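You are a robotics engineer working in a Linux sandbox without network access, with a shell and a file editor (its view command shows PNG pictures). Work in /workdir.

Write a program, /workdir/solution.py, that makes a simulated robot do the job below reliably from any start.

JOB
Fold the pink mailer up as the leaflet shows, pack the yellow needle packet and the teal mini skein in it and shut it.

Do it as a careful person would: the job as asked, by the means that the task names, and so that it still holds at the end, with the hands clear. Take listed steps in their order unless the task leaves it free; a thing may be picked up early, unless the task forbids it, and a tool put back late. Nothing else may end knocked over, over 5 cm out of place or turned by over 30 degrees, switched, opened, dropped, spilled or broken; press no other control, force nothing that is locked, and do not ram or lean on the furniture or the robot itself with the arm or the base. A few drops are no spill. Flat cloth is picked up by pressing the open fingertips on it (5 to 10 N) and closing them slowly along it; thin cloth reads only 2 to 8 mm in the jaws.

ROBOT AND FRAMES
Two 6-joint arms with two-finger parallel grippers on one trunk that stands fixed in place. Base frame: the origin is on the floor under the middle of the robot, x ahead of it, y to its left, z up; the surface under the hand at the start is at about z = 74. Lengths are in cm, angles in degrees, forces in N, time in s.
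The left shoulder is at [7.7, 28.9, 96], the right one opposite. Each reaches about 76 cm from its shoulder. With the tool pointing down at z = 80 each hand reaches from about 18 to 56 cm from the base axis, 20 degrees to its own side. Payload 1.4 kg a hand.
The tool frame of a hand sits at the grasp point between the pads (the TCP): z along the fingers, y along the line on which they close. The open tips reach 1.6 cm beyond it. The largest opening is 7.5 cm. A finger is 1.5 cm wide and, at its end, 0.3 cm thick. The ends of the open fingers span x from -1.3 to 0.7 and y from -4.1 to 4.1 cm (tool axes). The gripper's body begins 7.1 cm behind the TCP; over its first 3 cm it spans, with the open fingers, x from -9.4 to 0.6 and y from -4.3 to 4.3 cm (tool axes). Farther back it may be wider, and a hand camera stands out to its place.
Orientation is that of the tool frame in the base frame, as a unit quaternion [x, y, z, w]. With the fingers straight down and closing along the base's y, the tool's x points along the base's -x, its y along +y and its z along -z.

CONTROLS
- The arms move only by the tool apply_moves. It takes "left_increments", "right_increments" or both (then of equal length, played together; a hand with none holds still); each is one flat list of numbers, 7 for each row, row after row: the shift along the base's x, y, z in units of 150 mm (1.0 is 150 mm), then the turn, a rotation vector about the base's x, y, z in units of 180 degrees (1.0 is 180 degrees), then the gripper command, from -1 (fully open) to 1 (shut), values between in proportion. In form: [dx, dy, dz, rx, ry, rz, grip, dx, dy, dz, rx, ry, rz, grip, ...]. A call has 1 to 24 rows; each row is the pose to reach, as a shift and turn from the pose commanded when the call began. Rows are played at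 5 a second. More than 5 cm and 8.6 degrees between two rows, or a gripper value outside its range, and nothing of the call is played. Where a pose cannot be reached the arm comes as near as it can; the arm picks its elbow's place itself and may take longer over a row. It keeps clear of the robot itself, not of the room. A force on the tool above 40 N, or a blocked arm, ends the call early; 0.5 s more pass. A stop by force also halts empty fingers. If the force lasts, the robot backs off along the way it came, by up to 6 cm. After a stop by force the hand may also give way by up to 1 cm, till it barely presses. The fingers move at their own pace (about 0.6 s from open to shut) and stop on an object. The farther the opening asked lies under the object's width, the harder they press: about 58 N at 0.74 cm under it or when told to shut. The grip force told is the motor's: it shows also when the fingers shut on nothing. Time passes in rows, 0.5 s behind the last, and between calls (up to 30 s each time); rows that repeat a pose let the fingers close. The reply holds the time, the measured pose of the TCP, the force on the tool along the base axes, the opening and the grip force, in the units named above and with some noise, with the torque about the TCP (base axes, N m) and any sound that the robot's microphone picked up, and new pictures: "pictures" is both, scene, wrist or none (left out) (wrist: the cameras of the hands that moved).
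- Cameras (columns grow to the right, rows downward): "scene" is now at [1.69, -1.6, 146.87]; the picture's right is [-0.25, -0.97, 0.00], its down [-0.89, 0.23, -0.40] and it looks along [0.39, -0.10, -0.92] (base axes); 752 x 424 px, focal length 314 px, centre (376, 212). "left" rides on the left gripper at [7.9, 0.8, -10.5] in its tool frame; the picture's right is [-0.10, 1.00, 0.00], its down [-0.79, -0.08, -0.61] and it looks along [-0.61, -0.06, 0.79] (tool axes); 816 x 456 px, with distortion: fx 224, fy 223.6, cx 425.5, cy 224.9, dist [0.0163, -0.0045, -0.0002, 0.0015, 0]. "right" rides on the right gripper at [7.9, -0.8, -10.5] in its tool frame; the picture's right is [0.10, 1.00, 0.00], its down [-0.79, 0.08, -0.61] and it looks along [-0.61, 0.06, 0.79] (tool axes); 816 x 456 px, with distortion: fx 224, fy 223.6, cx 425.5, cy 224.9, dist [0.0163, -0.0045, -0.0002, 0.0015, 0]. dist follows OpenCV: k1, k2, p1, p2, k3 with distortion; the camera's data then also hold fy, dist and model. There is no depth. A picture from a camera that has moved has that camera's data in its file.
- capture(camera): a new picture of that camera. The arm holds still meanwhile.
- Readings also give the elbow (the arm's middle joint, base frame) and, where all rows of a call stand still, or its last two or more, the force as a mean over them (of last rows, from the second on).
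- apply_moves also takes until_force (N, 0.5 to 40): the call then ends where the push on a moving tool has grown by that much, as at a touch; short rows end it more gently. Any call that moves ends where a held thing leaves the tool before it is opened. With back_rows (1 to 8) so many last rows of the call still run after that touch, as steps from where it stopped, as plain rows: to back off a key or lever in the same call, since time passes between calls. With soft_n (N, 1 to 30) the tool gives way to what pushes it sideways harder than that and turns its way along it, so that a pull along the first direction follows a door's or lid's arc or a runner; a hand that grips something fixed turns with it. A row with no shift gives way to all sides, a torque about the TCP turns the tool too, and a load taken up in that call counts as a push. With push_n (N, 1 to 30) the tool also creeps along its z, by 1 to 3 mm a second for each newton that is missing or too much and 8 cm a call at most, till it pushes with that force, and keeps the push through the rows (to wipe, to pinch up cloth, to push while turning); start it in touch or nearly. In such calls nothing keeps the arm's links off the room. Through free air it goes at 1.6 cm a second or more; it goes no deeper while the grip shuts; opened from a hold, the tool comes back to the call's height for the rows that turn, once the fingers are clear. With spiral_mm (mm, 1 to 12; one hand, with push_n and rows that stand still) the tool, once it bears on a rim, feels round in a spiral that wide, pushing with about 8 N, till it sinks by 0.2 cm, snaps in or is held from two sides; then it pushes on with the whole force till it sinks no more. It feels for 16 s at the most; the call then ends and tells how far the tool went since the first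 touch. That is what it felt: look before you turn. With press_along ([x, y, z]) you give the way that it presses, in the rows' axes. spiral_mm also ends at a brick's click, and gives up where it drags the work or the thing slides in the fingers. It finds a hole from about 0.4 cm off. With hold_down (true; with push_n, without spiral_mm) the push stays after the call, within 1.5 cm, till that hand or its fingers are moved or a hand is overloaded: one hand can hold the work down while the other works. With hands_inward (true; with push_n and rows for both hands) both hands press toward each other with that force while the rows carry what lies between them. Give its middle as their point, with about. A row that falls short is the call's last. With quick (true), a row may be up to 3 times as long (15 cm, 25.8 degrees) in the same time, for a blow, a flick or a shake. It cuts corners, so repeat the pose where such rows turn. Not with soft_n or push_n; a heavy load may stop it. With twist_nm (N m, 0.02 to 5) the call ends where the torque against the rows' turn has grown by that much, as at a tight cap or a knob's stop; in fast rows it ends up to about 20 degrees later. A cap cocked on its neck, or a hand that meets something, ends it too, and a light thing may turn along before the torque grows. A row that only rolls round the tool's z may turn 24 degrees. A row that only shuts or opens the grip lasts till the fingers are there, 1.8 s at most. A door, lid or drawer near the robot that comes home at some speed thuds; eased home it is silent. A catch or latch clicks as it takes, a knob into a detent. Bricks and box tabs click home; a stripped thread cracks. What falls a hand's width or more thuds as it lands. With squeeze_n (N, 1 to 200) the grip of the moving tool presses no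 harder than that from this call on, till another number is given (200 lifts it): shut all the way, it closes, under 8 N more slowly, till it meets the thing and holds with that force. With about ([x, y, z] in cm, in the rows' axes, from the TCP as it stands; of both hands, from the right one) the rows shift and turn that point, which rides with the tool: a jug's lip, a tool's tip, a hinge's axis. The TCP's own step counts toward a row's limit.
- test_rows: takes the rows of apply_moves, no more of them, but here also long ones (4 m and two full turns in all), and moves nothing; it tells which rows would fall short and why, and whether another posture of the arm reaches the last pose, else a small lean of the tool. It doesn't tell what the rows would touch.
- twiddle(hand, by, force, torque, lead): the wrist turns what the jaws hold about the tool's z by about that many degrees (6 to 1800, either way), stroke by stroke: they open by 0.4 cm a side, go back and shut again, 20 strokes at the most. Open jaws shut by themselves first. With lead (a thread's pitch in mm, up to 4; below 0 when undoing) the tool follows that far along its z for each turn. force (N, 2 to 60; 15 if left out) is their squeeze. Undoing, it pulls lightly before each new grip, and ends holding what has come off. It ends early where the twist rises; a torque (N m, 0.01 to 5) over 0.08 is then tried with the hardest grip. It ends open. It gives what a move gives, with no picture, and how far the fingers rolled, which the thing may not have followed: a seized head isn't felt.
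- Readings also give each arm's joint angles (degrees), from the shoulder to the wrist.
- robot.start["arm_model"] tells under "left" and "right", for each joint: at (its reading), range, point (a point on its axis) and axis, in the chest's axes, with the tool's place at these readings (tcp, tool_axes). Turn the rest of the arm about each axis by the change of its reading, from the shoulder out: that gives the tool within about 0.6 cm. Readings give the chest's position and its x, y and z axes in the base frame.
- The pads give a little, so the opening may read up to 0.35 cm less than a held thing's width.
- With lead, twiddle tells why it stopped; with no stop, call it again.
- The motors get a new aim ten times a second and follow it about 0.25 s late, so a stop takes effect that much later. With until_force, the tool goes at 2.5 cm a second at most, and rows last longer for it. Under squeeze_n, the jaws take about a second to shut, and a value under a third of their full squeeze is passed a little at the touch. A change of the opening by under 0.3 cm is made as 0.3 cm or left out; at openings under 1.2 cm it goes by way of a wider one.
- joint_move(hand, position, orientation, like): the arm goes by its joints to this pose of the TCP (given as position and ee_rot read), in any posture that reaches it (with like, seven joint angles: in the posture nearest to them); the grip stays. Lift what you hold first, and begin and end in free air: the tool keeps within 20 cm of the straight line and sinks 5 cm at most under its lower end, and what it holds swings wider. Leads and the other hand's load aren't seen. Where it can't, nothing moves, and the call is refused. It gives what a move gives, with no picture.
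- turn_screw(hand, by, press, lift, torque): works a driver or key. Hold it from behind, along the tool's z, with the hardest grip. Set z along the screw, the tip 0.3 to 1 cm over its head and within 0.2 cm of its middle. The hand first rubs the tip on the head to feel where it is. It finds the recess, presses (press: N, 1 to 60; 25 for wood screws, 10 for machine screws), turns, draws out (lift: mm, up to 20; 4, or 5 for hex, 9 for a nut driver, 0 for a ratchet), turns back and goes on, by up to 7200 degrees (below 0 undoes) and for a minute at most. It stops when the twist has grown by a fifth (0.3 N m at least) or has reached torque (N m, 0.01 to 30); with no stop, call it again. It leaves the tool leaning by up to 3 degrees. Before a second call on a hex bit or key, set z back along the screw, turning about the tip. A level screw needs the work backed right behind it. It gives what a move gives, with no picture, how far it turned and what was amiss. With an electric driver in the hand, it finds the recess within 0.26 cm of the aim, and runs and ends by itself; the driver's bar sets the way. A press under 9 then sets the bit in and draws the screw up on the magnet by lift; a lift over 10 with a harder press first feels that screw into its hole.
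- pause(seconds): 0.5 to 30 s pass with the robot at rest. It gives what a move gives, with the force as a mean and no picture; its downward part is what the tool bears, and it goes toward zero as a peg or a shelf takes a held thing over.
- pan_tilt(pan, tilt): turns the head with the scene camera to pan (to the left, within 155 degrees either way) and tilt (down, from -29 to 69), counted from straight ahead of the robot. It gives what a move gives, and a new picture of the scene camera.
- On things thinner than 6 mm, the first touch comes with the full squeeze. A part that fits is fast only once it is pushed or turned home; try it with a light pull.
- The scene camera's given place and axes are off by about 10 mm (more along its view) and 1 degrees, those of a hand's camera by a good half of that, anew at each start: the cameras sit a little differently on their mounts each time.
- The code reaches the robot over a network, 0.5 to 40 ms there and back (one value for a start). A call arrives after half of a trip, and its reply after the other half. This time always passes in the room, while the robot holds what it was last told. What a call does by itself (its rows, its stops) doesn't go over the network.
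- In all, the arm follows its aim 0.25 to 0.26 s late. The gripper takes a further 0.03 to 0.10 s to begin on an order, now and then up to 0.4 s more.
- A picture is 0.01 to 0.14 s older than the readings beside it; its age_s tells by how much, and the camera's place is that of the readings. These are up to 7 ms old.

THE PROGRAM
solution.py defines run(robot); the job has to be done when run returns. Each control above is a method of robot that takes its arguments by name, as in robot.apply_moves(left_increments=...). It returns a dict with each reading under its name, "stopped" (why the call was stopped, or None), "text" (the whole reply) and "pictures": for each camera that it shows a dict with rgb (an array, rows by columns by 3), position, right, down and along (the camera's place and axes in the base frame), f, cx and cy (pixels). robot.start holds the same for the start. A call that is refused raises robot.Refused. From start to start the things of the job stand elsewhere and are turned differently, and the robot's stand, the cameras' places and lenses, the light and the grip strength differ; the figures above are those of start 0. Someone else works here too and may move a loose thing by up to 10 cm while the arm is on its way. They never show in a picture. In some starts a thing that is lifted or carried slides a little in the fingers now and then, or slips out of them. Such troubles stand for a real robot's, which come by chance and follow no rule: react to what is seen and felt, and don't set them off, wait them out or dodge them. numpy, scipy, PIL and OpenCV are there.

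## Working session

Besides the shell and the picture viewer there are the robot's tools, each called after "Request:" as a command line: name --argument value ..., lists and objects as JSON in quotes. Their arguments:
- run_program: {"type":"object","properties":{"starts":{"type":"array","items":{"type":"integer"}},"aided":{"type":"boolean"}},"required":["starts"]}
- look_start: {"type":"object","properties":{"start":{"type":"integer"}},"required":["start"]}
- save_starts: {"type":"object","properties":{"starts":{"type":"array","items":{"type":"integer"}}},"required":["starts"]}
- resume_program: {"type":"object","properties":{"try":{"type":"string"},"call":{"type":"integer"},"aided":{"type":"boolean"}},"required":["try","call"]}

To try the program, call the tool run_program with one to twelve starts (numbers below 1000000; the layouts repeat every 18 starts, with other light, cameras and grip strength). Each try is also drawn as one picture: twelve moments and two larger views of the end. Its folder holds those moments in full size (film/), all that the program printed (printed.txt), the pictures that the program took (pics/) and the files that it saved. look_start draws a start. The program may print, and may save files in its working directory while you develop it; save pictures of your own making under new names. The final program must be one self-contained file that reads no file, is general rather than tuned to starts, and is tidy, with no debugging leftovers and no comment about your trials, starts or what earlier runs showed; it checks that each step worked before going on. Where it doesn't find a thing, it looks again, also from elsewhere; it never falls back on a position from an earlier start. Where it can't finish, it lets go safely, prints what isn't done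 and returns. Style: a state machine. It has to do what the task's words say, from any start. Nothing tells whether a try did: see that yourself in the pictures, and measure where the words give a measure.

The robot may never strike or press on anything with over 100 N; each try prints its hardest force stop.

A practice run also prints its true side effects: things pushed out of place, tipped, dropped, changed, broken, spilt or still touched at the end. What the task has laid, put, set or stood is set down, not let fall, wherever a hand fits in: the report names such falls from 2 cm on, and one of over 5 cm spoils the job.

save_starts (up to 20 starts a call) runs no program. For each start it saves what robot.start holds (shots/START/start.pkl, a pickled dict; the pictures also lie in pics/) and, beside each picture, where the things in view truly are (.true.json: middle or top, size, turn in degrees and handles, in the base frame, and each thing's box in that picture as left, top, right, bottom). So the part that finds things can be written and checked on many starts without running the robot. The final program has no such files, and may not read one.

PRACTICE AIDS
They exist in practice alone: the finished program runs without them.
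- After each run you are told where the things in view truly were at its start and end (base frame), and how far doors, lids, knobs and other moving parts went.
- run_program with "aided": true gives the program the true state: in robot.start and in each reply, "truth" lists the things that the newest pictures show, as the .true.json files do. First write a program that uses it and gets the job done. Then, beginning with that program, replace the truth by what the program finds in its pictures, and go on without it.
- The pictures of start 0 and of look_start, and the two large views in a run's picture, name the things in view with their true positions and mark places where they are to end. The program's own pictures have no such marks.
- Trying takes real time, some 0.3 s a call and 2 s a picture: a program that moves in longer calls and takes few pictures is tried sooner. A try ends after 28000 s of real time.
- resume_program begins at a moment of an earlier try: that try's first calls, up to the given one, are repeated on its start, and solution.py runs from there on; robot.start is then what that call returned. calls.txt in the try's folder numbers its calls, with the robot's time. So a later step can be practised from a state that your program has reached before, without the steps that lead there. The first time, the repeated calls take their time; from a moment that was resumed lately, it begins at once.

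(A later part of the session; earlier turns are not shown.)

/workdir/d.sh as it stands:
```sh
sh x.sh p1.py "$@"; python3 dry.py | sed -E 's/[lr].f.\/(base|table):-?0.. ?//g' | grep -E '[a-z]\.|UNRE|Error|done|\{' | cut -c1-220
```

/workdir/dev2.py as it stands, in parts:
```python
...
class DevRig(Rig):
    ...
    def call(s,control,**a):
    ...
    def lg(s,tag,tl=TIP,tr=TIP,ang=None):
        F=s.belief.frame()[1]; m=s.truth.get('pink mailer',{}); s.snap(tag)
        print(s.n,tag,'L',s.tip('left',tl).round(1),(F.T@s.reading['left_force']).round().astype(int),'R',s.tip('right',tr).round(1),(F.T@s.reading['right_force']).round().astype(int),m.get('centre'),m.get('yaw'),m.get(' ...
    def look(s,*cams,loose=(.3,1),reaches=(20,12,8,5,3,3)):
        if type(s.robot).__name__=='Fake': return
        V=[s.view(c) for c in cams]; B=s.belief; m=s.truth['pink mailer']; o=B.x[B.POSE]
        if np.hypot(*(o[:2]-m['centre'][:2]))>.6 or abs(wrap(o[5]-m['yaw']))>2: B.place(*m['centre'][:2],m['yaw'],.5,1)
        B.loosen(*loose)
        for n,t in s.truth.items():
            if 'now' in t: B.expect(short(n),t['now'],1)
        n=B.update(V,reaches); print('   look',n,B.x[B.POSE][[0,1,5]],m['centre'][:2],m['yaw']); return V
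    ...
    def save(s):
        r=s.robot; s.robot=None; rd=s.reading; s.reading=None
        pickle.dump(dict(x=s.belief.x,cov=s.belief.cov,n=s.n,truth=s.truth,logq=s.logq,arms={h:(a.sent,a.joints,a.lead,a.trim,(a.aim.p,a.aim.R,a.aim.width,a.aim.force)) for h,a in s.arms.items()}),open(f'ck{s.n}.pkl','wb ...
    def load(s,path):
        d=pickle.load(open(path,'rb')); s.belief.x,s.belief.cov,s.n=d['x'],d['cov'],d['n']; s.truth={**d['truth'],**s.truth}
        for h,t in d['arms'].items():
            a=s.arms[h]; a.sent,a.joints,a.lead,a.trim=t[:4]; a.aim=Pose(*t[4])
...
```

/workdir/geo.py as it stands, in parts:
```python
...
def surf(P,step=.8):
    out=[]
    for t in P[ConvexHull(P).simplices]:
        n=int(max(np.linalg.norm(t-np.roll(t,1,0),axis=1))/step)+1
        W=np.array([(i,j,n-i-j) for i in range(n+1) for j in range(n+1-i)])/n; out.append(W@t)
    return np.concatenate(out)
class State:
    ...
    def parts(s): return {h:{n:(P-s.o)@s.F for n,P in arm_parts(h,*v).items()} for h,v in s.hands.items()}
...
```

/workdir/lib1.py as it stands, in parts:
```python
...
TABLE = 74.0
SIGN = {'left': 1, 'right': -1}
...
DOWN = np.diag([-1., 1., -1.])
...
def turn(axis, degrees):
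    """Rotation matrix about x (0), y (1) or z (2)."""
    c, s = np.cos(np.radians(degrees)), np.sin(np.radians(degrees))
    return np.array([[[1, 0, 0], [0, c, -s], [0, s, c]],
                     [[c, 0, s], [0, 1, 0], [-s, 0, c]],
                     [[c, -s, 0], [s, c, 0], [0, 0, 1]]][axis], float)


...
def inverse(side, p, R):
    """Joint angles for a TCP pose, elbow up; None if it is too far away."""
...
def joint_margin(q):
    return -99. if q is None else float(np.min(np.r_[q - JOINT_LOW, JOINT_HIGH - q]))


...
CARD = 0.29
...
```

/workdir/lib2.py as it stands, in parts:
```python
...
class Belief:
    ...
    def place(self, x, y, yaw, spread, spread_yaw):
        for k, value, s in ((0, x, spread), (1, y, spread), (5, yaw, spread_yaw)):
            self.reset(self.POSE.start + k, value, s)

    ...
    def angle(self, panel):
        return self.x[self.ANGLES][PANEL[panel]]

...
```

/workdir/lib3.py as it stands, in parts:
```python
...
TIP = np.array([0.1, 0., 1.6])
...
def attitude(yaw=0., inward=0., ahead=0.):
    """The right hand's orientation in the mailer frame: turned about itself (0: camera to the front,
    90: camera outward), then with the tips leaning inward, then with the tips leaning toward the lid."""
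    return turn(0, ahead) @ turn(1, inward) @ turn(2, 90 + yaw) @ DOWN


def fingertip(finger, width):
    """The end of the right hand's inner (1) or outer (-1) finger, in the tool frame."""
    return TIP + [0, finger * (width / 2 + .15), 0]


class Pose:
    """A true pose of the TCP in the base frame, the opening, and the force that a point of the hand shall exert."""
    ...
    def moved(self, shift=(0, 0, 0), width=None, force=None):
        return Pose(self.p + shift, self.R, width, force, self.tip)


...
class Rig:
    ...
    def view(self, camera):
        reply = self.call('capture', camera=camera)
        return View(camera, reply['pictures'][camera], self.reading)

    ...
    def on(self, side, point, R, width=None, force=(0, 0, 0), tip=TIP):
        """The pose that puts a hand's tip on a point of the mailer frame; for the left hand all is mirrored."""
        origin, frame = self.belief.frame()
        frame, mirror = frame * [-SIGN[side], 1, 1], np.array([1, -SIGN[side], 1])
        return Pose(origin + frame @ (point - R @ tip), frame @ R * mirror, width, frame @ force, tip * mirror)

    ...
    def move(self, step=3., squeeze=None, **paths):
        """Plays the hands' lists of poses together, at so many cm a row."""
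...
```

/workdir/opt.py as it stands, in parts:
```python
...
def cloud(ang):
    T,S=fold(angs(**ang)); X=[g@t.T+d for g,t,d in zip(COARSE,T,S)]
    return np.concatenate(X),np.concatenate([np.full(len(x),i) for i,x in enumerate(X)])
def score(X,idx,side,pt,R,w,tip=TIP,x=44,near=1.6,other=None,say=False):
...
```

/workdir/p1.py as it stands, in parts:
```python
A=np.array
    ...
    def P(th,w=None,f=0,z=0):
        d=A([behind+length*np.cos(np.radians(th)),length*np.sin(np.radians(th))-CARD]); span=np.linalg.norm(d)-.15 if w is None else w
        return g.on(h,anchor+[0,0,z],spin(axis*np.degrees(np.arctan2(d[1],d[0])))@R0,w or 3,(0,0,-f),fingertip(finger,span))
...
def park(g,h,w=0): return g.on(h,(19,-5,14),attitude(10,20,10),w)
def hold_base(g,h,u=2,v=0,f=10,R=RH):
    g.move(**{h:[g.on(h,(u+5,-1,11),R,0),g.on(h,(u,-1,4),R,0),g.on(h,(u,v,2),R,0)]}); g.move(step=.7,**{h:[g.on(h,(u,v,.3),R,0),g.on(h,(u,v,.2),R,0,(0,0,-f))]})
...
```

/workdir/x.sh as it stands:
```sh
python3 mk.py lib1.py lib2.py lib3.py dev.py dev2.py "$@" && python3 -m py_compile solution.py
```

```bash
cd /workdir; cat >> p1.py <<'EOF'
HINGE=A([0,5.9,6.455])
def flap_grip(g,h,lam,phi,w,out=0,f=0,inw=50):
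    T=turn(0,lam+phi); R=T@attitude(90,inw,0)
    return g.on(h,HINGE+turn(0,lam)@[0,0,11.43]+T@[4.5,0,1.3]-out*R[:,2],R,w,(0,0,-f))
def bend_flap(g,h,top=110,back=-8):
    lam=g.belief.angle('back')+g.belief.angle('lid')-90
    g.move(**{h:[g.on(h,(19,2,20),attitude(60,35,0),3.5),flap_grip(g,h,lam,0,3.5,7)]}); g.lg('beside flap')
    g.move(step=1.5,**{h:flap_grip(g,h,lam,0,3.5)}); g.move(squeeze=200,**{h:flap_grip(g,h,lam,0,0)}); g.lg('flap gripped')
    for a in (40,80,top):
        g.move(step=1.5,**{h:[flap_grip(g,h,back*min(x/40,1),x,0) for x in (a-30,a-15,a)]}); g.lg(f'f{a}',ang=dict(flap=a,lid=back))
    g.call('pause',seconds=3)
    g.move(step=1.5,**{h:[flap_grip(g,h,0,x,0) for x in (90,75,60)]}); g.lg('back',ang=dict(flap=60,lid=0))
    g.move(**{h:flap_grip(g,h,0,60,3)}); g.move(**{h:flap_grip(g,h,0,60,3,8)}); g.lg('released')
def wing_pose(g,h,om,f=0,out=0,r=4.3,s=4.6,inw=68,w=None):
    c,sn=np.cos(np.radians(om)),np.sin(np.radians(om)); off=.3
    p=A([8.2+r*c+off*sn,5.9-r*sn+off*c,6.455+s]); R=attitude(90,inw,0)
    w=w or (5.5 if om<100 else 6.05-p[1]-.15+np.interp(om,(100,125),(.8,0)))
    return g.on(h,p-out*R[:,2],R,w,(-f*sn,-f*max(c,0),0),fingertip(-1,w))
def bend_wing(g,h,top=160,wait=10):
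    n=h[0].upper()+'W'
    g.move(**{h:[g.on(h,(21,6,14),attitude(90,55,0),5.5),wing_pose(g,h,-22,out=5)]}); g.lg('beside wing')
    g.move(step=1.5,**{h:wing_pose(g,h,-22)}); g.lg('behind wing')
    for a in (25,55,85,115,140,top):
        g.move(step=.8,**{h:[wing_pose(g,h,x,3) for x in (a-20,a-10,a)]}); g.lg(f'w{a} {g.reading[h+"_grip_width"]}',ang={n:a})
    g.call('pause',seconds=wait); g.lg('held')
    g.move(step=1.5,**{h:[wing_pose(g,h,x) for x in (140,120,100,80)]}); g.lg('back',ang={n:90})
    g.move(**{h:wing_pose(g,h,80,out=8)}); g.lg('out')
EOF
cat > e31.py <<'EOF'
TRAY=dict(front=89,back=89,RBE=90,RFE=90,LBE=90,LFE=90,RO=90,RT=90,RI=90,LO=90,LT=90,LI=90)
def run(robot):
    g=DevRig(robot); g.load('/workdir/runs/044_start6/ck279.pkl'); g.lg('start',ang=dict(TRAY,RW=13))
    hold_base(g,'left',1,-1); bend_flap(g,'right'); g.save(); bend_wing(g,'right'); g.save()
EOF
sh d.sh e31.py
```

```text
UNREACHABLE right [ 52.82 -14.51  97.4 ]
UNREACHABLE right [ 53.64 -12.67  98.08]
UNREACHABLE right [ 54.46 -10.83  98.76]
beside flap {'right': (array([ 54.46, -10.83,  98.76]), None)}
1 beside flap l.body/front:0.3 r.q:None
flap gripped {'right': (array([53.75, -5.51, 94.27]), array([ 17.42,  61.59,  25.29,  80.12,  41.96, -73.48]))}
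2 flap gripped l.body/front:0.3 r.f+/flap:-0.7 r.f-/flap:0.2 r.q:None
3 f40 l.body/front:0.3 r.f+/flap:0.1 r.f-/flap:-0.5
4 f80 l.body/front:0.3 l.swaym/flap:0.2 r.f+/flap:-0.1 r.f-/flap:-0.3
f110 {'right': (array([52.23, -5.64, 91.27]), array([  23.03,   52.87,  128.65, -102.12,   58.81,  -97.03]))}
5 f110 l.body/front:0.3 l.swaym/flap:-0.4 r.f+/flap:-0.2 r.f-/flap:-0.2 r.q:[22, 53, 128, -100, 57, -94] l.body/r.f+:1.6
back {'right': (array([50.62, -5.78, 92.09]), array([ 24.01,  35.66, 136.88, -80.29,  60.03, -90.76]))}
6 back l.body/front:0.3 l.swaym/flap:-0.1 r.f+/flap:0.0 r.f-/flap:-0.4
7 released l.body/front:0.3 l.swaym/flap:-0.1
beside wing {'right': (array([ 53.06, -18.11,  87.62]), array([  -1.52,   59.08,   54.21,   80.85,   23.93, -109.57]))}
8 beside wing l.body/front:0.3 l.swaym/flap:-0.1 r.q:[-2, 63, 48, 86, 23, -108]
9 behind wing l.body/front:0.3 l.swaym/flap:-0.1
10 w25 5.5 l.body/front:0.3 l.swaym/flap:-0.1 r.f-/RW:-0.1
11 w55 5.5 l.body/front:0.3 l.swaym/flap:-0.1 r.f-/RW:-0.1
12 w85 5.5 l.body/front:0.3 l.swaym/flap:-0.1 r.f-/RW:-0.0
13 w115 4.343908962779804 l.body/front:0.3 l.swaym/flap:-0.1 r.f-/RW:0.1
14 w140 2.9938000545878123 l.body/front:0.3 l.swaym/flap:-0.1 r.f-/flap:-0.6 r.f-/RW:0.1 l.f-/r.f+:2.2
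15 w160 1.752594402536149 l.body/front:0.3 l.swaym/flap:-0.1 r.f+/flap:-0.5 r.f-/lid:0.3 r.f-/flap:-0.9 r.f-/RW:0.0 l.f+/r.f+:1.7
16 held l.body/front:0.3 l.swaym/flap:-0.1 r.f+/flap:-0.5 r.f-/lid:0.3 r.f-/flap:-0.9 r.f-/RW:0.0 l.f+/r.f+:1.7
17 back l.body/front:0.3 l.swaym/flap:-0.1
out {'right': (array([ 47.01, -18.58,  88.74]), array([  -2.4 ,   43.37,   80.74,   72.01,   24.18, -111.72]))}
18 out l.body/front:0.3 l.swaym/flap:-0.1 r.q:[-3, 46, 77, 76, 23, -111]
dry done {}
```

```bash
cd /workdir; cat > t1.py <<'EOF'
from opt import *
H=np.array([0,5.9,6.455])
for x in (34,38,42):
  for yaw in (90,-90):
    for inw in (10,25,40,55,70):
        out=[]
        for lam,phi,o in ((0,0,5),(0,0,0),(-10,50,0),(-20,110,0),(0,110,0),(0,60,7)):
            T=turn(0,lam+phi); R=T@attitude(yaw,inw,0); pt=H+turn(0,lam)@[0,0,11.43]+T@[5,0,1.8]-o*R[:,2]
            F=turn(2,-90); q=inverse('right',np.array([x,0,74])+F@(pt-R@TIP),F@R)
            out.append('none' if q is None else f'{joint_margin(q):.0f}/e{q[2]:.0f}')
        print(x,yaw,inw,out)
EOF
python3 t1.py
```

```text
34 90 10 ['1/e51', '13/e65', '62/e113', '-5/e142', '-51/e133', '39/e136']
34 90 25 ['17/e73', '27/e80', '50/e125', '-12/e151', '-52/e144', '23/e152']
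34 90 40 ['29/e88', '40/e94', '41/e134', '-17/e156', '-54/e151', '13/e162']
34 90 55 ['35/e101', '38/e105', '35/e140', '-18/e156', '-51/e154', '9/e166']
34 90 70 ['19/e111', '23/e117', '33/e142', '-13/e152', '-42/e154', '12/e163']
34 -90 10 ['2/e75', '0/e85', '0/e129', '-17/e156', '-62/e148', '-2/e153']
34 -90 25 ['8/e90', '5/e97', '7/e135', '-18/e157', '-58/e152', '11/e163']
34 -90 40 ['14/e102', '7/e107', '11/e138', '-14/e153', '-50/e153', '10/e165']
34 -90 55 ['18/e110', '7/e115', '13/e137', '-7/e145', '-38/e149', '16/e159']
34 -90 70 ['18/e117', '-1/e123', '10/e133', '1/e134', '-23/e141', '18/e147']
38 90 10 ['-16/e15', '6/e47', '63/e107', '-1/e136', '-43/e129', '41/e134']
38 90 25 ['10/e57', '22/e67', '56/e118', '-7/e145', '-45/e139', '26/e149']
38 90 40 ['24/e76', '35/e82', '49/e126', '-11/e149', '-45/e145', '18/e157']
38 90 55 ['35/e89', '37/e94', '44/e131', '-10/e148', '-42/e147', '16/e159']
38 90 70 ['19/e100', '22/e106', '31/e132', '-6/e143', '-33/e146', '21/e154']
38 -90 10 ['4/e61', '3/e72', '3/e121', '-10/e148', '-53/e143', '3/e150']
38 -90 25 ['10/e78', '7/e85', '9/e127', '-10/e149', '-48/e146', '14/e157']
38 -90 40 ['15/e90', '9/e95', '13/e129', '-7/e144', '-40/e145', '18/e157']
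38 -90 55 ['19/e99', '9/e104', '14/e127', '-0/e136', '-29/e140', '25/e150']
38 -90 70 ['18/e105', '2/e111', '12/e123', '8/e124', '-16/e132', '18/e138']
42 90 10 ['none', 'none', '59/e99', '4/e129', '-36/e124', '44/e131']
42 90 25 ['-1/e31', '13/e48', '54/e110', '-1/e137', '-38/e133', '31/e144']
42 90 40 ['17/e59', '28/e66', '50/e118', '-4/e141', '-37/e139', '24/e151']
42 90 55 ['30/e75', '36/e80', '48/e122', '-3/e140', '-33/e140', '24/e151']
42 90 70 ['19/e86', '22/e93', '29/e122', '1/e134', '-25/e137', '23/e145']
42 -90 10 ['-5/e38', '5/e55', '6/e113', '-4/e141', '-44/e137', '7/e145']
42 -90 25 ['12/e62', '9/e71', '11/e118', '-3/e140', '-39/e139', '16/e150']
42 -90 40 ['16/e76', '11/e82', '14/e119', '1/e135', '-32/e137', '21/e149']
42 -90 55 ['20/e85', '11/e91', '16/e117', '7/e125', '-21/e131', '25/e140']
42 -90 70 ['18/e92', '4/e99', '13/e111', '15/e113', '-9/e121', '18/e127']
```

```bash
cd /workdir; cat > t1.py <<'EOF'
from opt import *
H=np.array([0,5.9,6.455]); res=[]
for x,y,by in itertools.product((36,40,44),(0,-6,6),(-120,-105,-90,-75,-60,-45)):
  for yaw in (90,-90):
    for inw in (10,25,40,55,70,80):
        def m(lam,phi,o):
            T=turn(0,lam+phi); R=T@attitude(yaw,inw,0); pt=H+turn(0,lam)@[0,0,11.43]+T@[5,0,1.8]-o*R[:,2]
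            F=turn(2,by); q=inverse('right',np.array([x,y,74])+F@(pt-R@TIP),F@R); return -99 if q is None else min(joint_margin(q),q[2]-35)
        if min(m(0,0,5),m(0,0,0),m(0,60,7))<8: continue
        phi=20
        while phi<160 and m(-10,phi+5,0)>=6: phi+=5
        res.append((phi,x,y,by,yaw,inw))
res.sort(reverse=True)
for by in (-120,-105,-90,-75,-60,-45): print([r for r in res if r[3]==by][:5])
EOF
python3 t1.py
```

```text
[(100, 44, 6, -120, 90, 40), (100, 44, 6, -120, 90, 25), (100, 40, 6, -120, 90, 25), (100, 36, 6, -120, 90, 25), (95, 44, 6, -120, 90, 55)]
[(95, 44, 6, -105, 90, 55), (95, 44, 6, -105, 90, 40), (95, 44, 0, -105, 90, 25), (95, 40, 6, -105, 90, 40), (95, 40, 6, -105, 90, 25)]
[(105, 44, 6, -90, 90, 80), (105, 44, -6, -90, -90, 70), (100, 44, 6, -90, 90, 70), (100, 44, 0, -90, 90, 80), (100, 44, 0, -90, -90, 55)]
[(115, 40, 6, -75, -90, 70), (105, 40, 6, -75, -90, 55), (105, 36, 6, -75, -90, 70), (100, 40, 6, -75, 90, 70), (100, 36, 6, -75, -90, 55)]
[]
[]
```

```bash
cd /workdir; python3 - <<'EOF'
s=open('p1.py').read()
s=s.replace("def bend_flap(g,h,top=110,back=-8):","def bend_flap(g,h,top=115,back=-35):")
s=s.replace("back*min(x/40,1)","back*x/top").replace("[flap_grip(g,h,0,x,0) for x in (90,75,60)]}); g.lg('back',ang=dict(flap=60,lid=0))","[flap_grip(g,h,l,x,0) for l,x in ((-15,90),(-5,75),(0,62))]}); g.lg('back',ang=dict(flap=62,lid=0))")
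s=s.replace("T@[4.5,0,1.3]","T@[5,0,1.6]").replace("flap_grip(g,h,lam,0,3.5,7)","flap_grip(g,h,lam,0,3.5,6)").replace("f=0,inw=50","f=0,inw=55")
s=s.replace("def wing_pose(g,h,om,f=0,out=0,r=4.3,s=4.6,inw=68,w=None):","def wing_pose(g,h,om,f=0,out=0,r=4.1,s=4.3,inw=72,w=None):")
s=s.replace("p=A([8.2+r*c+off*sn,5.9-r*sn+off*c,6.455+s]); R=attitude(90,inw,0)\n    w=w or (5.5 if om<100 else 6.05-p[1]-.15+np.interp(om,(100,125),(.8,0)))","p=A([8.2+r*c+off*sn,-r*sn+off*c,s]); T=turn(0,g.lam); R=T@attitude(90,inw,0)\n    w=w or (5.5 if om<100 else -p[1]+np.interp(om,(100,125),(.8,0))); p=HINGE+T@p")
s=s.replace("    n=h[0].upper()+'W'\n","    n=h[0].upper()+'W'; g.lam=g.truth['lid']['now']-1\n")
s+='''def move_tray(g,h,x,y,yaw):
    R=attitude(90,15,10); P=lambda w,z=3.2:g.on(h,(3.5,-5.9-.18*(z-4),z),R,w)
    g.move(**{h:P(4,10)}); g.move(step=1.5,**{h:P(4)}); g.move(squeeze=200,**{h:P(0)}); g.lg('tray gripped')
    g.belief.place(x,y,yaw,.5,1); g.move(step=1.5,**{h:P(0)}); g.move(**{h:P(4)}); g.move(**{h:P(4,10)}); g.lg('tray moved')
'''
open('p1.py','w').write(s)
EOF
cat > e31.py <<'EOF'
TRAY=dict(front=89,back=89,RBE=90,RFE=90,LBE=90,LFE=90,RO=90,RT=90,RI=90,LO=90,LT=90,LI=90)
def run(robot):
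    g=DevRig(robot); g.load('/workdir/runs/044_start6/ck279.pkl'); g.lg('start',ang=dict(TRAY,RW=13))
    move_tray(g,'right',39,0,-90); g.move(right=park(g,'right')); g.view('scene'); g.look('left','right'); g.save()
    hold_base(g,'left',-1,-1,R=attitude(90,35,5)); bend_flap(g,'right'); g.save(); bend_wing(g,'right'); g.save()
EOF
sh d.sh e31.py
```

```text
1 tray gripped r.f+/front:-0.3 r.f-/front:-0.5
3 beside flap l.body/front:0.0
4 flap gripped l.body/front:0.0 r.f+/flap:-0.7 r.f-/flap:0.2
5 f40 l.body/front:0.0
6 f80 l.body/front:0.0 r.f-/flap:0.2
f115 {'right': (array([48.9 , -6.26, 90.27]), array([ 24.34,  35.27, 140.76, -80.86,  60.12, -87.88]))}
7 f115 l.body/front:0.0 r.f+/flap:-0.2 r.f-/flap:-0.2 r.q:[23, 36, 140, -79, 58, -85] l.body/r.body:1.7
8 back l.body/front:0.0 l.swaym/flap:-0.2 r.f+/flap:0.0 r.f-/flap:-0.4
9 released l.body/front:0.0 l.swaym/flap:-0.2
10 beside wing l.body/front:0.0 l.swaym/flap:-0.2
11 behind wing l.body/front:0.0 l.swaym/flap:-0.2
12 w25 5.5 l.body/front:0.0 l.swaym/flap:-0.2 r.f-/RW:-0.0
13 w55 5.5 l.body/front:0.0 l.swaym/flap:-0.2 r.f-/RW:0.0
14 w85 5.5 l.body/front:0.0 l.swaym/flap:-0.2 r.f-/RW:0.0
15 w115 4.162647405372475 l.body/front:0.0 l.swaym/flap:-0.2 r.f-/RW:-0.0 l.f+/r.f+:1.8
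16 w140 2.865242532650505 l.body/front:0.0 l.body/RW:0.1 l.swaym/flap:-0.2 r.f-/flap:-0.1 r.f-/RW:-0.0 l.f+/r.f+:0.4
17 w160 1.6841903738710147 l.body/front:0.0 l.swaym/flap:-0.2 r.f+/flap:-0.4 r.f-/lid:-0.1 r.f-/flap:-0.9 r.f-/RW:-0.2 l.body/r.f+:0.5
18 held l.body/front:0.0 l.swaym/flap:-0.2 r.f+/flap:-0.4 r.f-/lid:-0.1 r.f-/flap:-0.9 r.f-/RW:-0.2 l.body/r.f+:0.5
19 back l.body/front:0.0 l.swaym/flap:-0.2
20 out l.body/front:0.0 l.swaym/flap:-0.2
dry done {}
```

```bash
cd /workdir; cat > t1.py <<'EOF'
from opt import *
TRAY=dict(front=89,back=89,RBE=90,RFE=90,LBE=90,LFE=90,RO=90,RT=90,RI=90,LO=90,LT=90,LI=90)
f=pickle.load(open('film.pkl','rb')); S=[State(o,F,a,H,t) for t,o,F,a,H in f]
O=np.concatenate([surf(P,1.5) for i in (7,8,15,16,17) for n,P in S[i].parts()['right'].items() if n!='fore'])
C=[cloud(dict(TRAY,flap=62,lid=0,RW=w,LW=lw)) for w,lw in ((90,0),(130,0))]; X=np.concatenate([c[0] for c in C]); idx=np.concatenate([c[1] for c in C])
for pt in ((0,-1,.3),(-2,-1,.3),(-2,-3,.3),(-4,-2,.3)):
    r=sorted(((score(X,idx,'left',pt,attitude(*a),0,x=39,other=O),a) for a in itertools.product(range(-90,136,15),range(-10,41,10),range(0,51,10))),reverse=True)
    print(pt)
    for s,a in r[:4]: print('  ',a,score(X,idx,'left',pt,attitude(*a),0,say=True,x=39,other=O))
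EOF
python3 t1.py
```

```text
(0, -1, 0.3)
   (0, 20, 30) f+/front:0.6 f-/front:0.6 body/front:0.6
   (-60, -10, 20) body/other:0.3 body/front:0.5 f+/front:0.5
   (-60, 0, 20) body/front:0.3 f+/LI:0.5 f-/LT:1.1
   (0, 10, 30) body/other:0.3 f+/front:0.6 f-/front:0.6
(-2, -1, 0.3)
   (0, 30, 30) body/front:0.6 f+/front:0.6 f-/front:0.6
   (0, 20, 30) body/other:0.3 f+/front:0.6 f-/front:0.6
   (15, 30, 30) body/other:0.3 f-/front:0.3 body/front:0.3
   (-60, 0, 20) body/other:0.2 body/front:0.3 f+/front:0.3
(-2, -3, 0.3)
   (0, 30, 20) body/front:0.1 f+/front:0.1 f-/front:0.1
   (-45, 10, 10) swaym/card:0.0 body/LI:0.2 f+/front:0.3
   (0, 40, 20) body/LI:0.0 f-/front:0.1 f+/front:0.2
   (-15, 30, 10) body/LI:0.0 f-/lid:0.3 f+/lid:0.5
(-4, -2, 0.3)
   (-15, 40, 20) body/front:0.3 f-/lid:0.5 f+/lid:0.5
   (0, 40, 20) body/back:0.1 f+/lid:0.3 body/other:0.5
   (-15, 30, 20) body/front:-0.1 f+/front:0.7 f-/lid:0.7
   (-75, 10, 10) body/front:-0.1 q:0.2 body/other:0.3
```

```bash
cd /workdir; cat >> p1.py <<'EOF'
def tray_pose(g,h,w,z=3.2,f=(0,0,0)): return g.on(h,(2.6,-5.9,z),attitude(90,25,0),w,f)
def grip_tray(g,h):
    g.move(**{h:tray_pose(g,h,4,10)}); g.move(step=1.5,**{h:tray_pose(g,h,4)}); g.move(squeeze=200,**{h:tray_pose(g,h,0)}); g.lg('tray gripped')
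def release_tray(g,h):
    g.move(**{h:tray_pose(g,h,0)}); g.move(**{h:tray_pose(g,h,4)}); g.move(**{h:[tray_pose(g,h,4,10),park(g,h,7.5)]})
EOF
cat > e31.py <<'EOF'
TRAY=dict(front=89,back=89,RBE=90,RFE=90,LBE=90,LFE=90,RO=90,RT=90,RI=90,LO=90,LT=90,LI=90)
def run(robot):
    g=DevRig(robot); g.load('/workdir/runs/044_start6/ck279.pkl'); g.lg('start',ang=dict(TRAY,RW=13))
    grip_tray(g,'left'); g.belief.place(40,0,-90,.5,1); g.move(step=1.5,left=tray_pose(g,'left',0),right=park(g,'right')); g.move(left=tray_pose(g,'left',0,f=(0,0,-10))); g.view('scene'); g.look('right'); g.lg('held'); g.save()
    bend_flap(g,'right'); g.save(); bend_wing(g,'right'); g.save()
EOF
sh d.sh e31.py
```

```text
1 tray gripped l.f+/front:-0.1 l.f-/front:-0.3
2 held l.f+/front:-0.1 l.f-/front:-0.3
3 beside flap l.f+/front:-0.1 l.f-/front:-0.3
4 flap gripped l.f+/front:-0.1 l.f-/front:-0.3 r.f+/flap:-0.7 r.f-/flap:0.2
5 f40 l.f+/front:-0.1 l.f-/front:-0.3
6 f80 l.f+/front:-0.1 l.f-/front:-0.3 r.f-/flap:0.2
7 f115 l.f+/front:-0.1 l.f-/front:-0.3 r.f+/flap:-0.2 r.f-/flap:-0.2 l.body/r.body:2.5
8 back l.f+/front:-0.1 l.f-/front:-0.3 r.f+/flap:0.0 r.f-/flap:-0.4
9 released l.f+/front:-0.1 l.f-/front:-0.3
10 beside wing l.f+/front:-0.1 l.f-/front:-0.3
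11 behind wing l.f+/front:-0.1 l.f-/front:-0.3
12 w25 5.5 l.f+/front:-0.1 l.f-/front:-0.3 r.f-/RW:-0.0
13 w55 5.5 l.f+/front:-0.1 l.f-/front:-0.3 r.f-/RW:0.0
14 w85 5.5 l.f+/front:-0.1 l.f-/front:-0.3 r.f-/RW:0.0
15 w115 4.162647405372475 l.f+/front:-0.1 l.f-/front:-0.3 r.f-/RW:-0.0
16 w140 2.865242532650505 l.f+/front:-0.1 l.f-/front:-0.3 r.f-/flap:-0.1 r.f-/RW:-0.0 l.body/r.f+:3.3
17 w160 1.6841903738710147 l.f+/front:-0.1 l.f-/front:-0.3 r.f+/flap:-0.4 r.f-/lid:-0.1 r.f-/flap:-0.9 r.f-/RW:-0.2
18 held l.f+/front:-0.1 l.f-/front:-0.3 r.f+/flap:-0.4 r.f-/lid:-0.1 r.f-/flap:-0.9 r.f-/RW:-0.2
19 back l.f+/front:-0.1 l.f-/front:-0.3
20 out l.f+/front:-0.1 l.f-/front:-0.3
dry done {}
```

Request:
resume_program --try "044_start6" --call 279 --aided true

```text
start 6: the program ran to its end; ended at 570 s after 28 calls; force stops 0; side effects: kit box front is still touched; picture: runs/045_start6/film.png
truly, at the start (base frame, cm): pink mailer middle [42.3, -0.2, 74.1], turned -72.0 degrees; yellow needle packet middle [32.3, -41.0, 74.8], turned -42.0 degrees; pink mailer inside top [42.7, -0.1, 74.3], turned -72.0 degrees; teal mini skein middle [47.6, 26.1, 75.7], turned -33.0 degrees; pink mailer left front ear middle [30.3, 8.1, 74.1], turned to -0.0 degrees (shut 90.0, open 0.0); pink mailer right front ear middle [37.4, -14.0, 74.1], turned to -0.0 degrees (shut 90.0, open 0.0); pink mailer left outer wall middle [38.5, 11.7, 74.1], turned to -0.0 degrees (shut 90.0, open 0.0); pink mailer left wall top middle [37.4, 15.0, 74.1], turned to 0.0 degrees (shut 90.0, open 0.0); pink mailer left inner wall middle [36.4, 18.3, 74.1], turned to 0.0 degrees (shut 90.0, open 0.0); pink mailer front wall middle [33.8, -3.0, 74.1], turned to 0.0 degrees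 (shut 90.0, open 0.0); pink mailer right outer wall middle [46.2, -12.1, 74.1], turned to -0.0 degrees (shut 90.0, open 0.0); pink mailer right wall top middle [47.3, -15.4, 74.1], turned to 0.0 degrees (shut 90.0, open 0.0); pink mailer right inner wall middle [48.3, -18.7, 74.1], turned to 0.0 degrees (shut 90.0, open 0.0); pink mailer left back ear middle [47.3, 13.6, 74.1], turned to 0.0 degrees (shut 90.0, open 0.0); pink mailer back wall middle [51.0, 2.6, 74.1], turned to -0.0 degrees (shut 90.0, open 0.0); pink mailer right back ear middle [54.4, -8.5, 74.1], turned to 0.0 degrees (shut 90.0, open 0.0)
truly, at the end (base frame, cm): pink mailer middle [39.7, 0.2, 74.1], turned -90.0 degrees; yellow needle packet middle [32.3, -41.0, 74.8], turned -42.0 degrees; pink mailer inside top [40.1, 0.2, 74.3], turned -90.0 degrees; teal mini skein middle [42.0, 38.0, 75.7], turned 2.0 degrees; pink mailer front wall middle [33.8, 0.3, 77.3], turned to 90.2 degrees (shut 90.0, open 0.0); pink mailer left front ear middle [36.5, 9.3, 77.2], turned to 89.5 degrees (shut 90.0, open 0.0); pink mailer left inner wall middle [39.7, 8.9, 77.3], turned to 88.6 degrees (shut 90.0, open 0.0); pink mailer left wall top middle [39.7, 9.3, 80.4], turned to 90.8 degrees (shut 90.0, open 0.0); pink mailer left outer wall middle [39.7, 9.6, 77.3], turned to 89.6 degrees (shut 90.0, open 0.0); pink mailer left back ear middle [43.0, 9.3, 77.2], turned to 89.5 degrees (shut 90.0, open 0.0); pink mailer right lid wing middle [44.5, -7.9, 86.6], turned to 90.7 degrees (shut 90.0, open 0.0); pink mailer back wall middle [45.7, 0.2, 77.3], turned to 89.1 degrees (shut 90.0, open 0.0); pink mailer right wall top middle [39.7, -8.8, 80.5], turned to 85.9 degrees (shut 90.0, open 0.0); pink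 mailer right inner wall middle [39.7, -8.4, 77.4], turned to 93.4 degrees (shut 90.0, open 0.0); pink mailer right outer wall middle [39.7, -9.1, 77.3], turned to 89.6 degrees (shut 90.0, open 0.0); pink mailer right back ear middle [43.0, -8.8, 77.2], turned to 89.5 degrees (shut 90.0, open 0.0)
truly, parts that move: pink mailer left front ear turns from 90 (shut) to 0 (open) degrees: -0 at the start, -0 to 90 on the way, 89.5 at the end; pink mailer right front ear turns from 90 (shut) to 0 (open) degrees: -0 at the start, -0 to 89.5 on the way, 89.5 at the end; pink mailer left outer wall turns from 90 (shut) to 0 (open) degrees: -0 at the start, -0.2 to 90.4 on the way, 89.6 at the end; pink mailer left wall top turns from 90 (shut) to 0 (open) degrees: 0 at the start, -1.7 to 91 on the way, 90.8 at the end; pink mailer left inner wall turns from 90 (shut) to 0 (open) degrees: 0 at the start, 0 to 106.2 on the way, 88.6 at the end; pink mailer front wall turns from 90 (shut) to 0 (open) degrees: 0 at the start, 0 to 90.8 on the way, 90.2 at the end; pink mailer right outer wall turns from 90 (shut) to 0 (open) degrees: -0 at the start, -0 to 89.6 on the way, 89.6 at the end; pink mailer right wall top turns from 90 (shut) to 0 (open) degrees: 0 at the start, 0 to 86.4 on the way, 85.9 at the end
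FE=90 LI=88 LO=90 LT=91 lid=-2 RBE=90 RFE=90 RI=93 RW=13 RO=90 RT=86 flap=63
296 released L [-2.7 -6.1  2.9] [-2 -1  3] R [11.7  0.7 21.1] [0 2 0] [39.8, 0.1, 74.2] -91.0 0 back=91 front=90 LBE=90 LFE=90 LI=88 LO=90 LT=91 lid=-7 RBE=90 RFE=90 RI=93 RW=13 RO=90 RT=86 flap=62
saved 296
297 beside wing L [-2.7 -6.2  2.9] [0 0 2] R [17.   5.6 11.7] [-1 -2  0] [39.7, 0.2, 74.2] -90.0 0 back=91 front=90 LBE=90 LFE=90 LI=88 LO=90 LT=91 lid=-7 RBE=90 RFE=90 RI=93 RW=13 RO=90 RT=86 flap=62
298 behind wing L [-2.7 -6.2  2.9] [1 0 3] R [12.2  5.  10.4] [ 1  2 -2] [39.7, 0.2, 74.2] -90.0 0 back=91 front=90 LBE=90 LFE=90 LI=88 LO=90 LT=91 lid=-7 RBE=90 RFE=90 RI=93 RW=13 RO=90 RT=86 flap=62
299 w25 5.55 L [-2.7 -6.2  2.9] [-2  0  3] R [12.1  1.4 11. ] [ 1  2 -1] [39.7, 0.2, 74.2] -90.0 1 back=91 front=91 LBE=90 LFE=90 LI=88 LO=90 LT=91 lid=-7 RBE=90 RFE=90 RI=93 RW=23 RO=90 RT=86 flap=62
300 w55 5.55 L [-2.7 -6.2  2.9] [-1  0  5] R [10.9 -0.1 11.1] [ 2  3 -1] [39.7, 0.2, 74.2] -90.0 1 back=91 front=91 LBE=90 LFE=90 LI=88 LO=90 LT=91 lid=-7 RBE=90 RFE=90 RI=93 RW=50 RO=90 RT=86 flap=62
301 w85 5.55 L [-2.7 -6.2  2.9] [-1  0  3] R [ 8.9 -0.8 11.5] [ 2  2 -1] [39.7, 0.2, 74.2] -90.0 1 back=91 front=91 LBE=90 LFE=90 LI=88 LO=90 LT=91 lid=-7 RBE=90 RFE=90 RI=93 RW=84 RO=90 RT=86 flap=62
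302 w115 4.15 L [-2.7 -6.2  2.9] [-1 -1  3] R [ 6.7  0.3 11.6] [ 2 -2  1] [39.7, 0.2, 74.1] -90.0 0 back=91 front=90 LBE=90 LFE=90 LI=88 LO=90 LT=91 lid=-10 RBE=90 RFE=90 RI=93 RW=115 RO=90 RT=86 flap=62
303 w140 2.88 L [-2.7 -6.2  2.9] [ 1 -1  4] R [ 5.2  1.6 11.2] [ 2 -3  2] [39.7, 0.2, 74.1] -90.0 0 back=91 front=90 LBE=90 LFE=90 LI=88 LO=90 LT=91 lid=-11 RBE=90 RFE=90 RI=93 RW=136 RO=90 RT=86 flap=62
304 w160 1.71 L [-2.7 -6.2  2.9] [0 0 1] R [ 4.5  3.5 10.9] [ 0 -1  1] [39.7, 0.2, 74.1] -90.0 0 back=91 front=90 LBE=90 LFE=90 LI=88 LO=90 LT=91 lid=-13 RBE=90 RFE=90 RI=93 RW=153 RO=90 RT=86 flap=62
305 held L [-2.7 -6.2  2.9] [1 0 4] R [ 4.5  3.4 10.8] [ 2 -1  1] [39.7, 0.2, 74.1] -90.0 0 back=89 front=90 LBE=90 LFE=90 LI=88 LO=90 LT=91 lid=-12 RBE=90 RFE=90 RI=93 RW=152 RO=90 RT=86 flap=62
306 back L [-2.7 -6.2  2.9] [-1  0  3] R [ 9.3 -0.1 11.5] [ 0  0 -1] [39.7, 0.2, 74.1] -90.0 0 back=89 front=90 LBE=90 LFE=90 LI=88 LO=90 LT=91 lid=-12 RBE=90 RFE=90 RI=93 RW=91 RO=90 RT=86 flap=62
307 out L [-2.7 -6.2  2.9] [-1  0  2] R [16.8  0.5 13.8] [ 0 -2  0] [39.7, 0.2, 74.1] -90.0 0 back=89 front=90 LBE=90 LFE=90 LI=89 LO=90 LT=91 lid=-12 RBE=90 RFE=90 RI=93 RW=91 RO=90 RT=86 flap=62
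saved 307
```

```bash
cd /workdir; cat > pr.sh <<'EOF'
# pr.sh side [n] [drop-regex]: compact printed log of the last run
d=$(ls -d runs/* | tail -1); case $1 in R) e='s/L \[[^]]*\] \[[^]]*\] R /R /';; L) e='s/ R \[[^]]*\] \[[^]]*\] / /';; *) e='';; esac
sed -E "$e; s/, 74.1\]/]/; s/ +/ /g; s/\[ /[/g; s/ (${3:-zzz})=-?[0-9]+//g" $d/printed.txt | head -${2:-99} | cut -c1-200
EOF
sh pr.sh B 99 '[LR](BE|FE|I|O|T)|front|back'
```

```text
279 start L [-19.8 -5.6 13.9] [0 -2 0] R [18.5 -8. 13.7] [0 1 -1] [46.5, -0.4] -85.0 0 lid=-2 RW=13
282 tray gripped L [-2.6 -6.2 2.9] [-2 -1 1] R [18.5 -8.2 13.7] [0 1 0] [46.3, -0.4, 74.2] -85.0 0 lid=-1 RW=13
 look 152 [39.95 0.16 -89.76] [40.0, 0.2] -90.0
286 held L [-2.6 -6. 2.9] [1 0 4] R [19.3 -5.1 13.7] [-1 1 0] [40.0, 0.2, 74.2] -90.0 0 lid=-1 RW=13
saved 286
287 beside flap L [-2.6 -6. 2.9] [2 1 4] R [10.2 6.4 22.4] [-1 -2 -1] [39.9, 0.1, 74.2] -90.0 0 lid=-1 RW=13
289 flap gripped L [-2.6 -6. 2.9] [1 1 4] R [5.1 6.1 18.7] [0 -2 0] [39.9, 0.2, 74.2] -90.0 0 RW=13 flap=-3
290 f40 L [-2.6 -6. 2.9] [0 0 3] R [5.2 6.6 18.6] [0 -1 3] [39.9, 0.2, 74.2] -90.0 0 lid=-2 RW=13 flap=28
291 f80 L [-2.6 -6. 2.9] [0 0 3] R [5. 9.1 17.8] [3 -2 4] [40.0, 0.2] -89.0 0 lid=-13 RW=13 flap=73
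292 f115 L [-2.6 -6. 2.9] [0 0 3] R [5.1 10.9 16.8] [3 -2 3] [40.0, 0.2] -89.0 0 lid=-24 RW=13 flap=110
 SAYS 294 the left forearm leant on something, up to 4 N
294 back L [-2.7 -6.1 2.9] [-3 0 3] R [5.2 4.6 18.7] [0 3 -1] [39.8, 0.1, 74.2] -91.0 1 lid=-2 RW=13 flap=63
296 released L [-2.7 -6.1 2.9] [-2 -1 3] R [11.7 0.7 21.1] [0 2 0] [39.8, 0.1, 74.2] -91.0 0 lid=-7 RW=13 flap=62
saved 296
297 beside wing L [-2.7 -6.2 2.9] [0 0 2] R [17. 5.6 11.7] [-1 -2 0] [39.7, 0.2, 74.2] -90.0 0 lid=-7 RW=13 flap=62
298 behind wing L [-2.7 -6.2 2.9] [1 0 3] R [12.2 5. 10.4] [1 2 -2] [39.7, 0.2, 74.2] -90.0 0 lid=-7 RW=13 flap=62
299 w25 5.55 L [-2.7 -6.2 2.9] [-2 0 3] R [12.1 1.4 11. ] [1 2 -1] [39.7, 0.2, 74.2] -90.0 1 lid=-7 RW=23 flap=62
300 w55 5.55 L [-2.7 -6.2 2.9] [-1 0 5] R [10.9 -0.1 11.1] [2 3 -1] [39.7, 0.2, 74.2] -90.0 1 lid=-7 RW=50 flap=62
301 w85 5.55 L [-2.7 -6.2 2.9] [-1 0 3] R [8.9 -0.8 11.5] [2 2 -1] [39.7, 0.2, 74.2] -90.0 1 lid=-7 RW=84 flap=62
302 w115 4.15 L [-2.7 -6.2 2.9] [-1 -1 3] R [6.7 0.3 11.6] [2 -2 1] [39.7, 0.2] -90.0 0 lid=-10 RW=115 flap=62
303 w140 2.88 L [-2.7 -6.2 2.9] [1 -1 4] R [5.2 1.6 11.2] [2 -3 2] [39.7, 0.2] -90.0 0 lid=-11 RW=136 flap=62
304 w160 1.71 L [-2.7 -6.2 2.9] [0 0 1] R [4.5 3.5 10.9] [0 -1 1] [39.7, 0.2] -90.0 0 lid=-13 RW=153 flap=62
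305 held L [-2.7 -6.2 2.9] [1 0 4] R [4.5 3.4 10.8] [2 -1 1] [39.7, 0.2] -90.0 0 lid=-12 RW=152 flap=62
306 back L [-2.7 -6.2 2.9] [-1 0 3] R [9.3 -0.1 11.5] [0 0 -1] [39.7, 0.2] -90.0 0 lid=-12 RW=91 flap=62
307 out L [-2.7 -6.2 2.9] [-1 0 2] R [16.8 0.5 13.8] [0 -2 0] [39.7, 0.2] -90.0 0 lid=-12 RW=91 flap=62
saved 307
```

```bash
cd /workdir
sed -i 's/(2.6,-5.9,z),attitude(90,25,0)/(2.6,-5.9,z),attitude(90,INW,0)/' p1.py
cat >> p1.py <<'EOF'
INW=42
def pack(g,h,name,u=2.6,squeeze=12):
    t=g.truth[name]; s=SIGN[h]; R=lambda a:turn(2,a)@turn(1,-32)@DOWN; wd=t['size'][1]+2.2
    a=(t['yaw']+90)%180-90; P=lambda z,w:Pose(A([*t['centre'][:2],TABLE+z])-R(a)@TIP,R(a),w); Q=lambda uu,v,z,w:g.on(h,(uu,v,z),attitude(0,0,32),w)
    g.move(**{h:P(8,6.5)}); g.move(step=1.5,**{h:P(.8,6.5)}); g.move(squeeze=squeeze,**{h:P(.8,0)}); print('   grip',g.reading[h+'_grip_width'],g.reading[h+'_gripper_force'])
    g.move(step=2,**{h:[P(8.5,0),Q(16,-5,8.5,0)]}); g.lg('carried'); g.move(step=2,**{h:[Q(u,-4,8.5,0),Q(u,.3,8.3,0)]}); g.lg('over'); g.move(step=1,**{h:Q(u,.4,1.15,0)}); g.lg('down')
    g.move(squeeze=200,**{h:Q(u,.4,1.15,wd)}); g.lg('opened'); g.move(**{h:[Q(u,-1,6,wd),Q(u,-4,10,wd),park(g,h)]})
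def lid_points(lam,phi,d=4.4,e=4.4):
    L,F=turn(0,lam),turn(0,lam+phi); C=HINGE+L@[0,0,11.43]
    return C+F@[0,CARD/2,d], C+L@[0,CARD/2,-e]
def shut_lid(g,h,top=116):
    lam0,phi0=g.truth['lid']['now']+g.truth['back wall']['now']-90,g.truth['tuck flap']['now']; INL=25
    pf,pl=lid_points(20,top); w=np.linalg.norm(pl-pf); pitch=lambda lam:lam-(180-top)/2
    FT=TIP+[0,-w/2,0]; RT=TIP+[0,w/2,0]
    def push(lam,phi,f,up=0): return g.on(h,lid_points(lam,phi)[0]+[0,0,up],attitude(90,INL,pitch(20)),w,turn(0,lam)@[0,0,-f],FT)
    def fork(lam,f=3.5): return g.on(h,lid_points(lam,top)[0],attitude(90,INL,pitch(lam)),w,turn(0,pitch(lam)/2)@[0,0,-f],FT)
    def press(lam,ahead,ww,f): return g.on(h,lid_points(lam,top)[1],attitude(90,INL,ahead),ww,(0,0,-f),TIP+[0,ww/2,0])
    g.move(**{h:[g.on(h,(14,2,23),attitude(70,30,0),w),push(lam0,phi0,0,2)]}); g.lg('above flap',tr=FT,ang=dict(lid=lam0,flap=phi0))
    g.move(step=.7,**{h:push(lam0,phi0,1)}); g.lg('touch',tr=FT)
    for k in (.2,.4,.6,.8,1):
        lam,phi=lam0+(20-lam0)*k**.8,phi0+(top-phi0)*k
        g.move(step=.6,**{h:push(lam,phi,5)}); g.lg(f'p{lam:.0f}/{phi:.0f}',tr=FT,ang=dict(lid=lam,flap=phi))
    for lam in (30,40,50,58,63,68):
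        g.move(step=.6,**{h:fork(lam)}); g.lg(f'k{lam}',tr=FT,ang=dict(lid=lam,flap=top))
    g.save()
    g.move(step=.6,**{h:[press(68,20,w+.5,3),press(70,8,7.5,4)]}); g.lg('let go',ang=dict(lid=70,flap=100))
    for lam in (78,86,92):
        g.move(step=.6,**{h:press(lam,5,7.5,6)}); g.lg(f'd{lam}',ang=dict(lid=lam,flap=90))
    g.call('pause',seconds=15); g.lg('held')
    g.move(step=1,**{h:press(90,5,7.5,0).moved((0,0,5))}); g.lg('up'); g.move(**{h:park(g,h)}); g.call('pause',seconds=20); g.lg('later')
EOF
cat > e32.py <<'EOF'
TRAY=dict(front=89,back=89,RBE=90,RFE=90,LBE=90,LFE=90,RO=90,RT=90,RI=90,LO=90,LT=90,LI=90)
def run(robot):
    global INW
    g=DevRig(robot); g.load('/workdir/runs/045_start6/ck307.pkl'); g.lg('start',ang=dict(TRAY,RW=91,flap=62,lid=-12))
    g.move(right=park(g,'right',4)); INW=25; release_tray(g,'left'); INW=42; g.view('scene'); g.look('left','right')
    grip_tray(g,'right'); g.move(right=tray_pose(g,'right',0,f=(0,0,-10))); bend_wing(g,'left'); g.move(left=park(g,'left',7.5)); release_tray(g,'right'); g.view('scene'); g.look('left','right'); g.save()
    pack(g,'left','teal mini skein'); pack(g,'right','yellow needle packet'); g.view('scene'); g.look('left','right'); g.save()
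    shut_lid(g,'right'); g.view('scene'); g.save()
EOF
sh d.sh e32.py; python3 -c "
import pickle;d=pickle.load(open('runs/045_start6/ck307.pkl','rb'))['truth'];print(d['teal mini skein'],d['yellow needle packet'])"
```

```text
0 start l.f+/front:-0.0 l.f-/front:-0.3
1 tray gripped r.f+/front:-0.3 r.f-/front:-0.1
2 beside wing r.f+/front:-0.3 r.f-/front:-0.1
3 behind wing r.f+/front:-0.3 r.f-/front:-0.1
4 w25 5.5 l.f+/LW:-0.1 r.f+/front:-0.3 r.f-/front:-0.1
5 w55 5.5 l.f+/LW:-0.1 r.f+/front:-0.3 r.f-/front:-0.1
6 w85 5.5 l.f+/LW:0.0 r.f+/front:-0.3 r.f-/front:-0.1
7 w115 4.162647405372475 l.f+/LW:0.1 r.f+/front:-0.3 r.f-/front:-0.1
8 w140 2.865242532650505 l.f+/flap:-0.1 l.f+/LW:0.0 r.f+/front:-0.3 r.f-/front:-0.1
9 w160 1.6841903738710147 l.f+/lid:0.1 l.f+/flap:-0.9 l.f+/LW:-0.1 l.f-/flap:-0.3 r.f+/front:-0.3 r.f-/front:-0.1
10 held l.f+/lid:0.1 l.f+/flap:-0.9 l.f+/LW:-0.1 l.f-/flap:-0.3 r.f+/front:-0.3 r.f-/front:-0.1
11 back r.f+/front:-0.3 r.f-/front:-0.1
12 out r.f+/front:-0.3 r.f-/front:-0.1
16 opened l.f+/LW:0.4 
UNREACHABLE right [43.22 -0.41 98.58]
above flap {'right': (array([43.22, -0.41, 98.58]), None)}
21 above flap r.q:[30, 51, 30, 93, 63, -53]
UNREACHABLE right [43.22 -0.41 96.58]
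touch {'right': (array([43.22, -0.41, 96.58]), None)}
22 touch r.f-/flap:-0.1 r.q:None
p-4/73 {'right': (array([40.56, -0.42, 95.58]), array([ 36.01,  44.64,  47.6 ,  80.22,  64.09, -52.82]))}
23 p-4/73 r.f-/flap:-0.2 r.q:[35, 46, 46, 83, 63, -51]
24 p3/83 r.f-/flap:-0.2
25 p9/94 r.f-/flap:-0.2
26 p15/105 r.f-/flap:-0.2
27 p20/116 r.f-/flap:-0.2
28 k30 r.f-/flap:-0.2
29 k40 r.f-/flap:-0.2
30 k50 r.f-/flap:-0.1
31 k58 r.f-/flap:-0.1
32 k63 r.f-/flap:-0.1
33 k68 r.f-/flap:-0.1
34 let go r.f+/lid:-0.3
35 d78 r.f+/lid:-0.3
36 d86 r.f+/lid:-0.2
37 d92 r.f+/lid:-0.2 r.f-/back:0.2 r.f-/lid:0.2
38 held r.f+/lid:-0.2 r.f-/back:0.2 r.f-/lid:0.2
dry done {}
{'name': 'teal mini skein', 'centre': [42.0, 38.0, 75.7], 'size': [8.8, 3.5, 3.6], 'yaw': 2.0, 'tilt': 166, 'foot_top_z': [73.5, 77.9]} {'name': 'yellow needle packet', 'centre': [32.3, -41.0, 74.8], 'size': [8.5, 2.4, 1.7], 'yaw': -42.0, 'tilt': 0, 'foot_top_z': [74.0, 75.7]}
```

```bash
cd /workdir; sed -i 's/lid_points(lam,phi)\[0\]+\[0,0,up\],attitude(90,INL,pitch(20))/lid_points(lam,phi)[0]+[0,0,up],attitude(90,INL,np.interp(lam,(-12,20),(8,pitch(20))))/' p1.py; sh d.sh e32.py | tail -22 | head -8
```

```text
10 held l.f+/lid:0.1 l.f+/flap:-0.9 l.f+/LW:-0.1 l.f-/flap:-0.3 r.f+/front:-0.3 r.f-/front:-0.1
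11 back r.f+/front:-0.3 r.f-/front:-0.1
12 out r.f+/front:-0.3 r.f-/front:-0.1
16 opened l.f+/LW:0.4 
22 touch r.f-/flap:-0.2
23 p-4/73 r.f-/flap:-0.2
24 p3/83 r.f-/flap:-0.2
25 p9/94 r.f-/flap:-0.2
```

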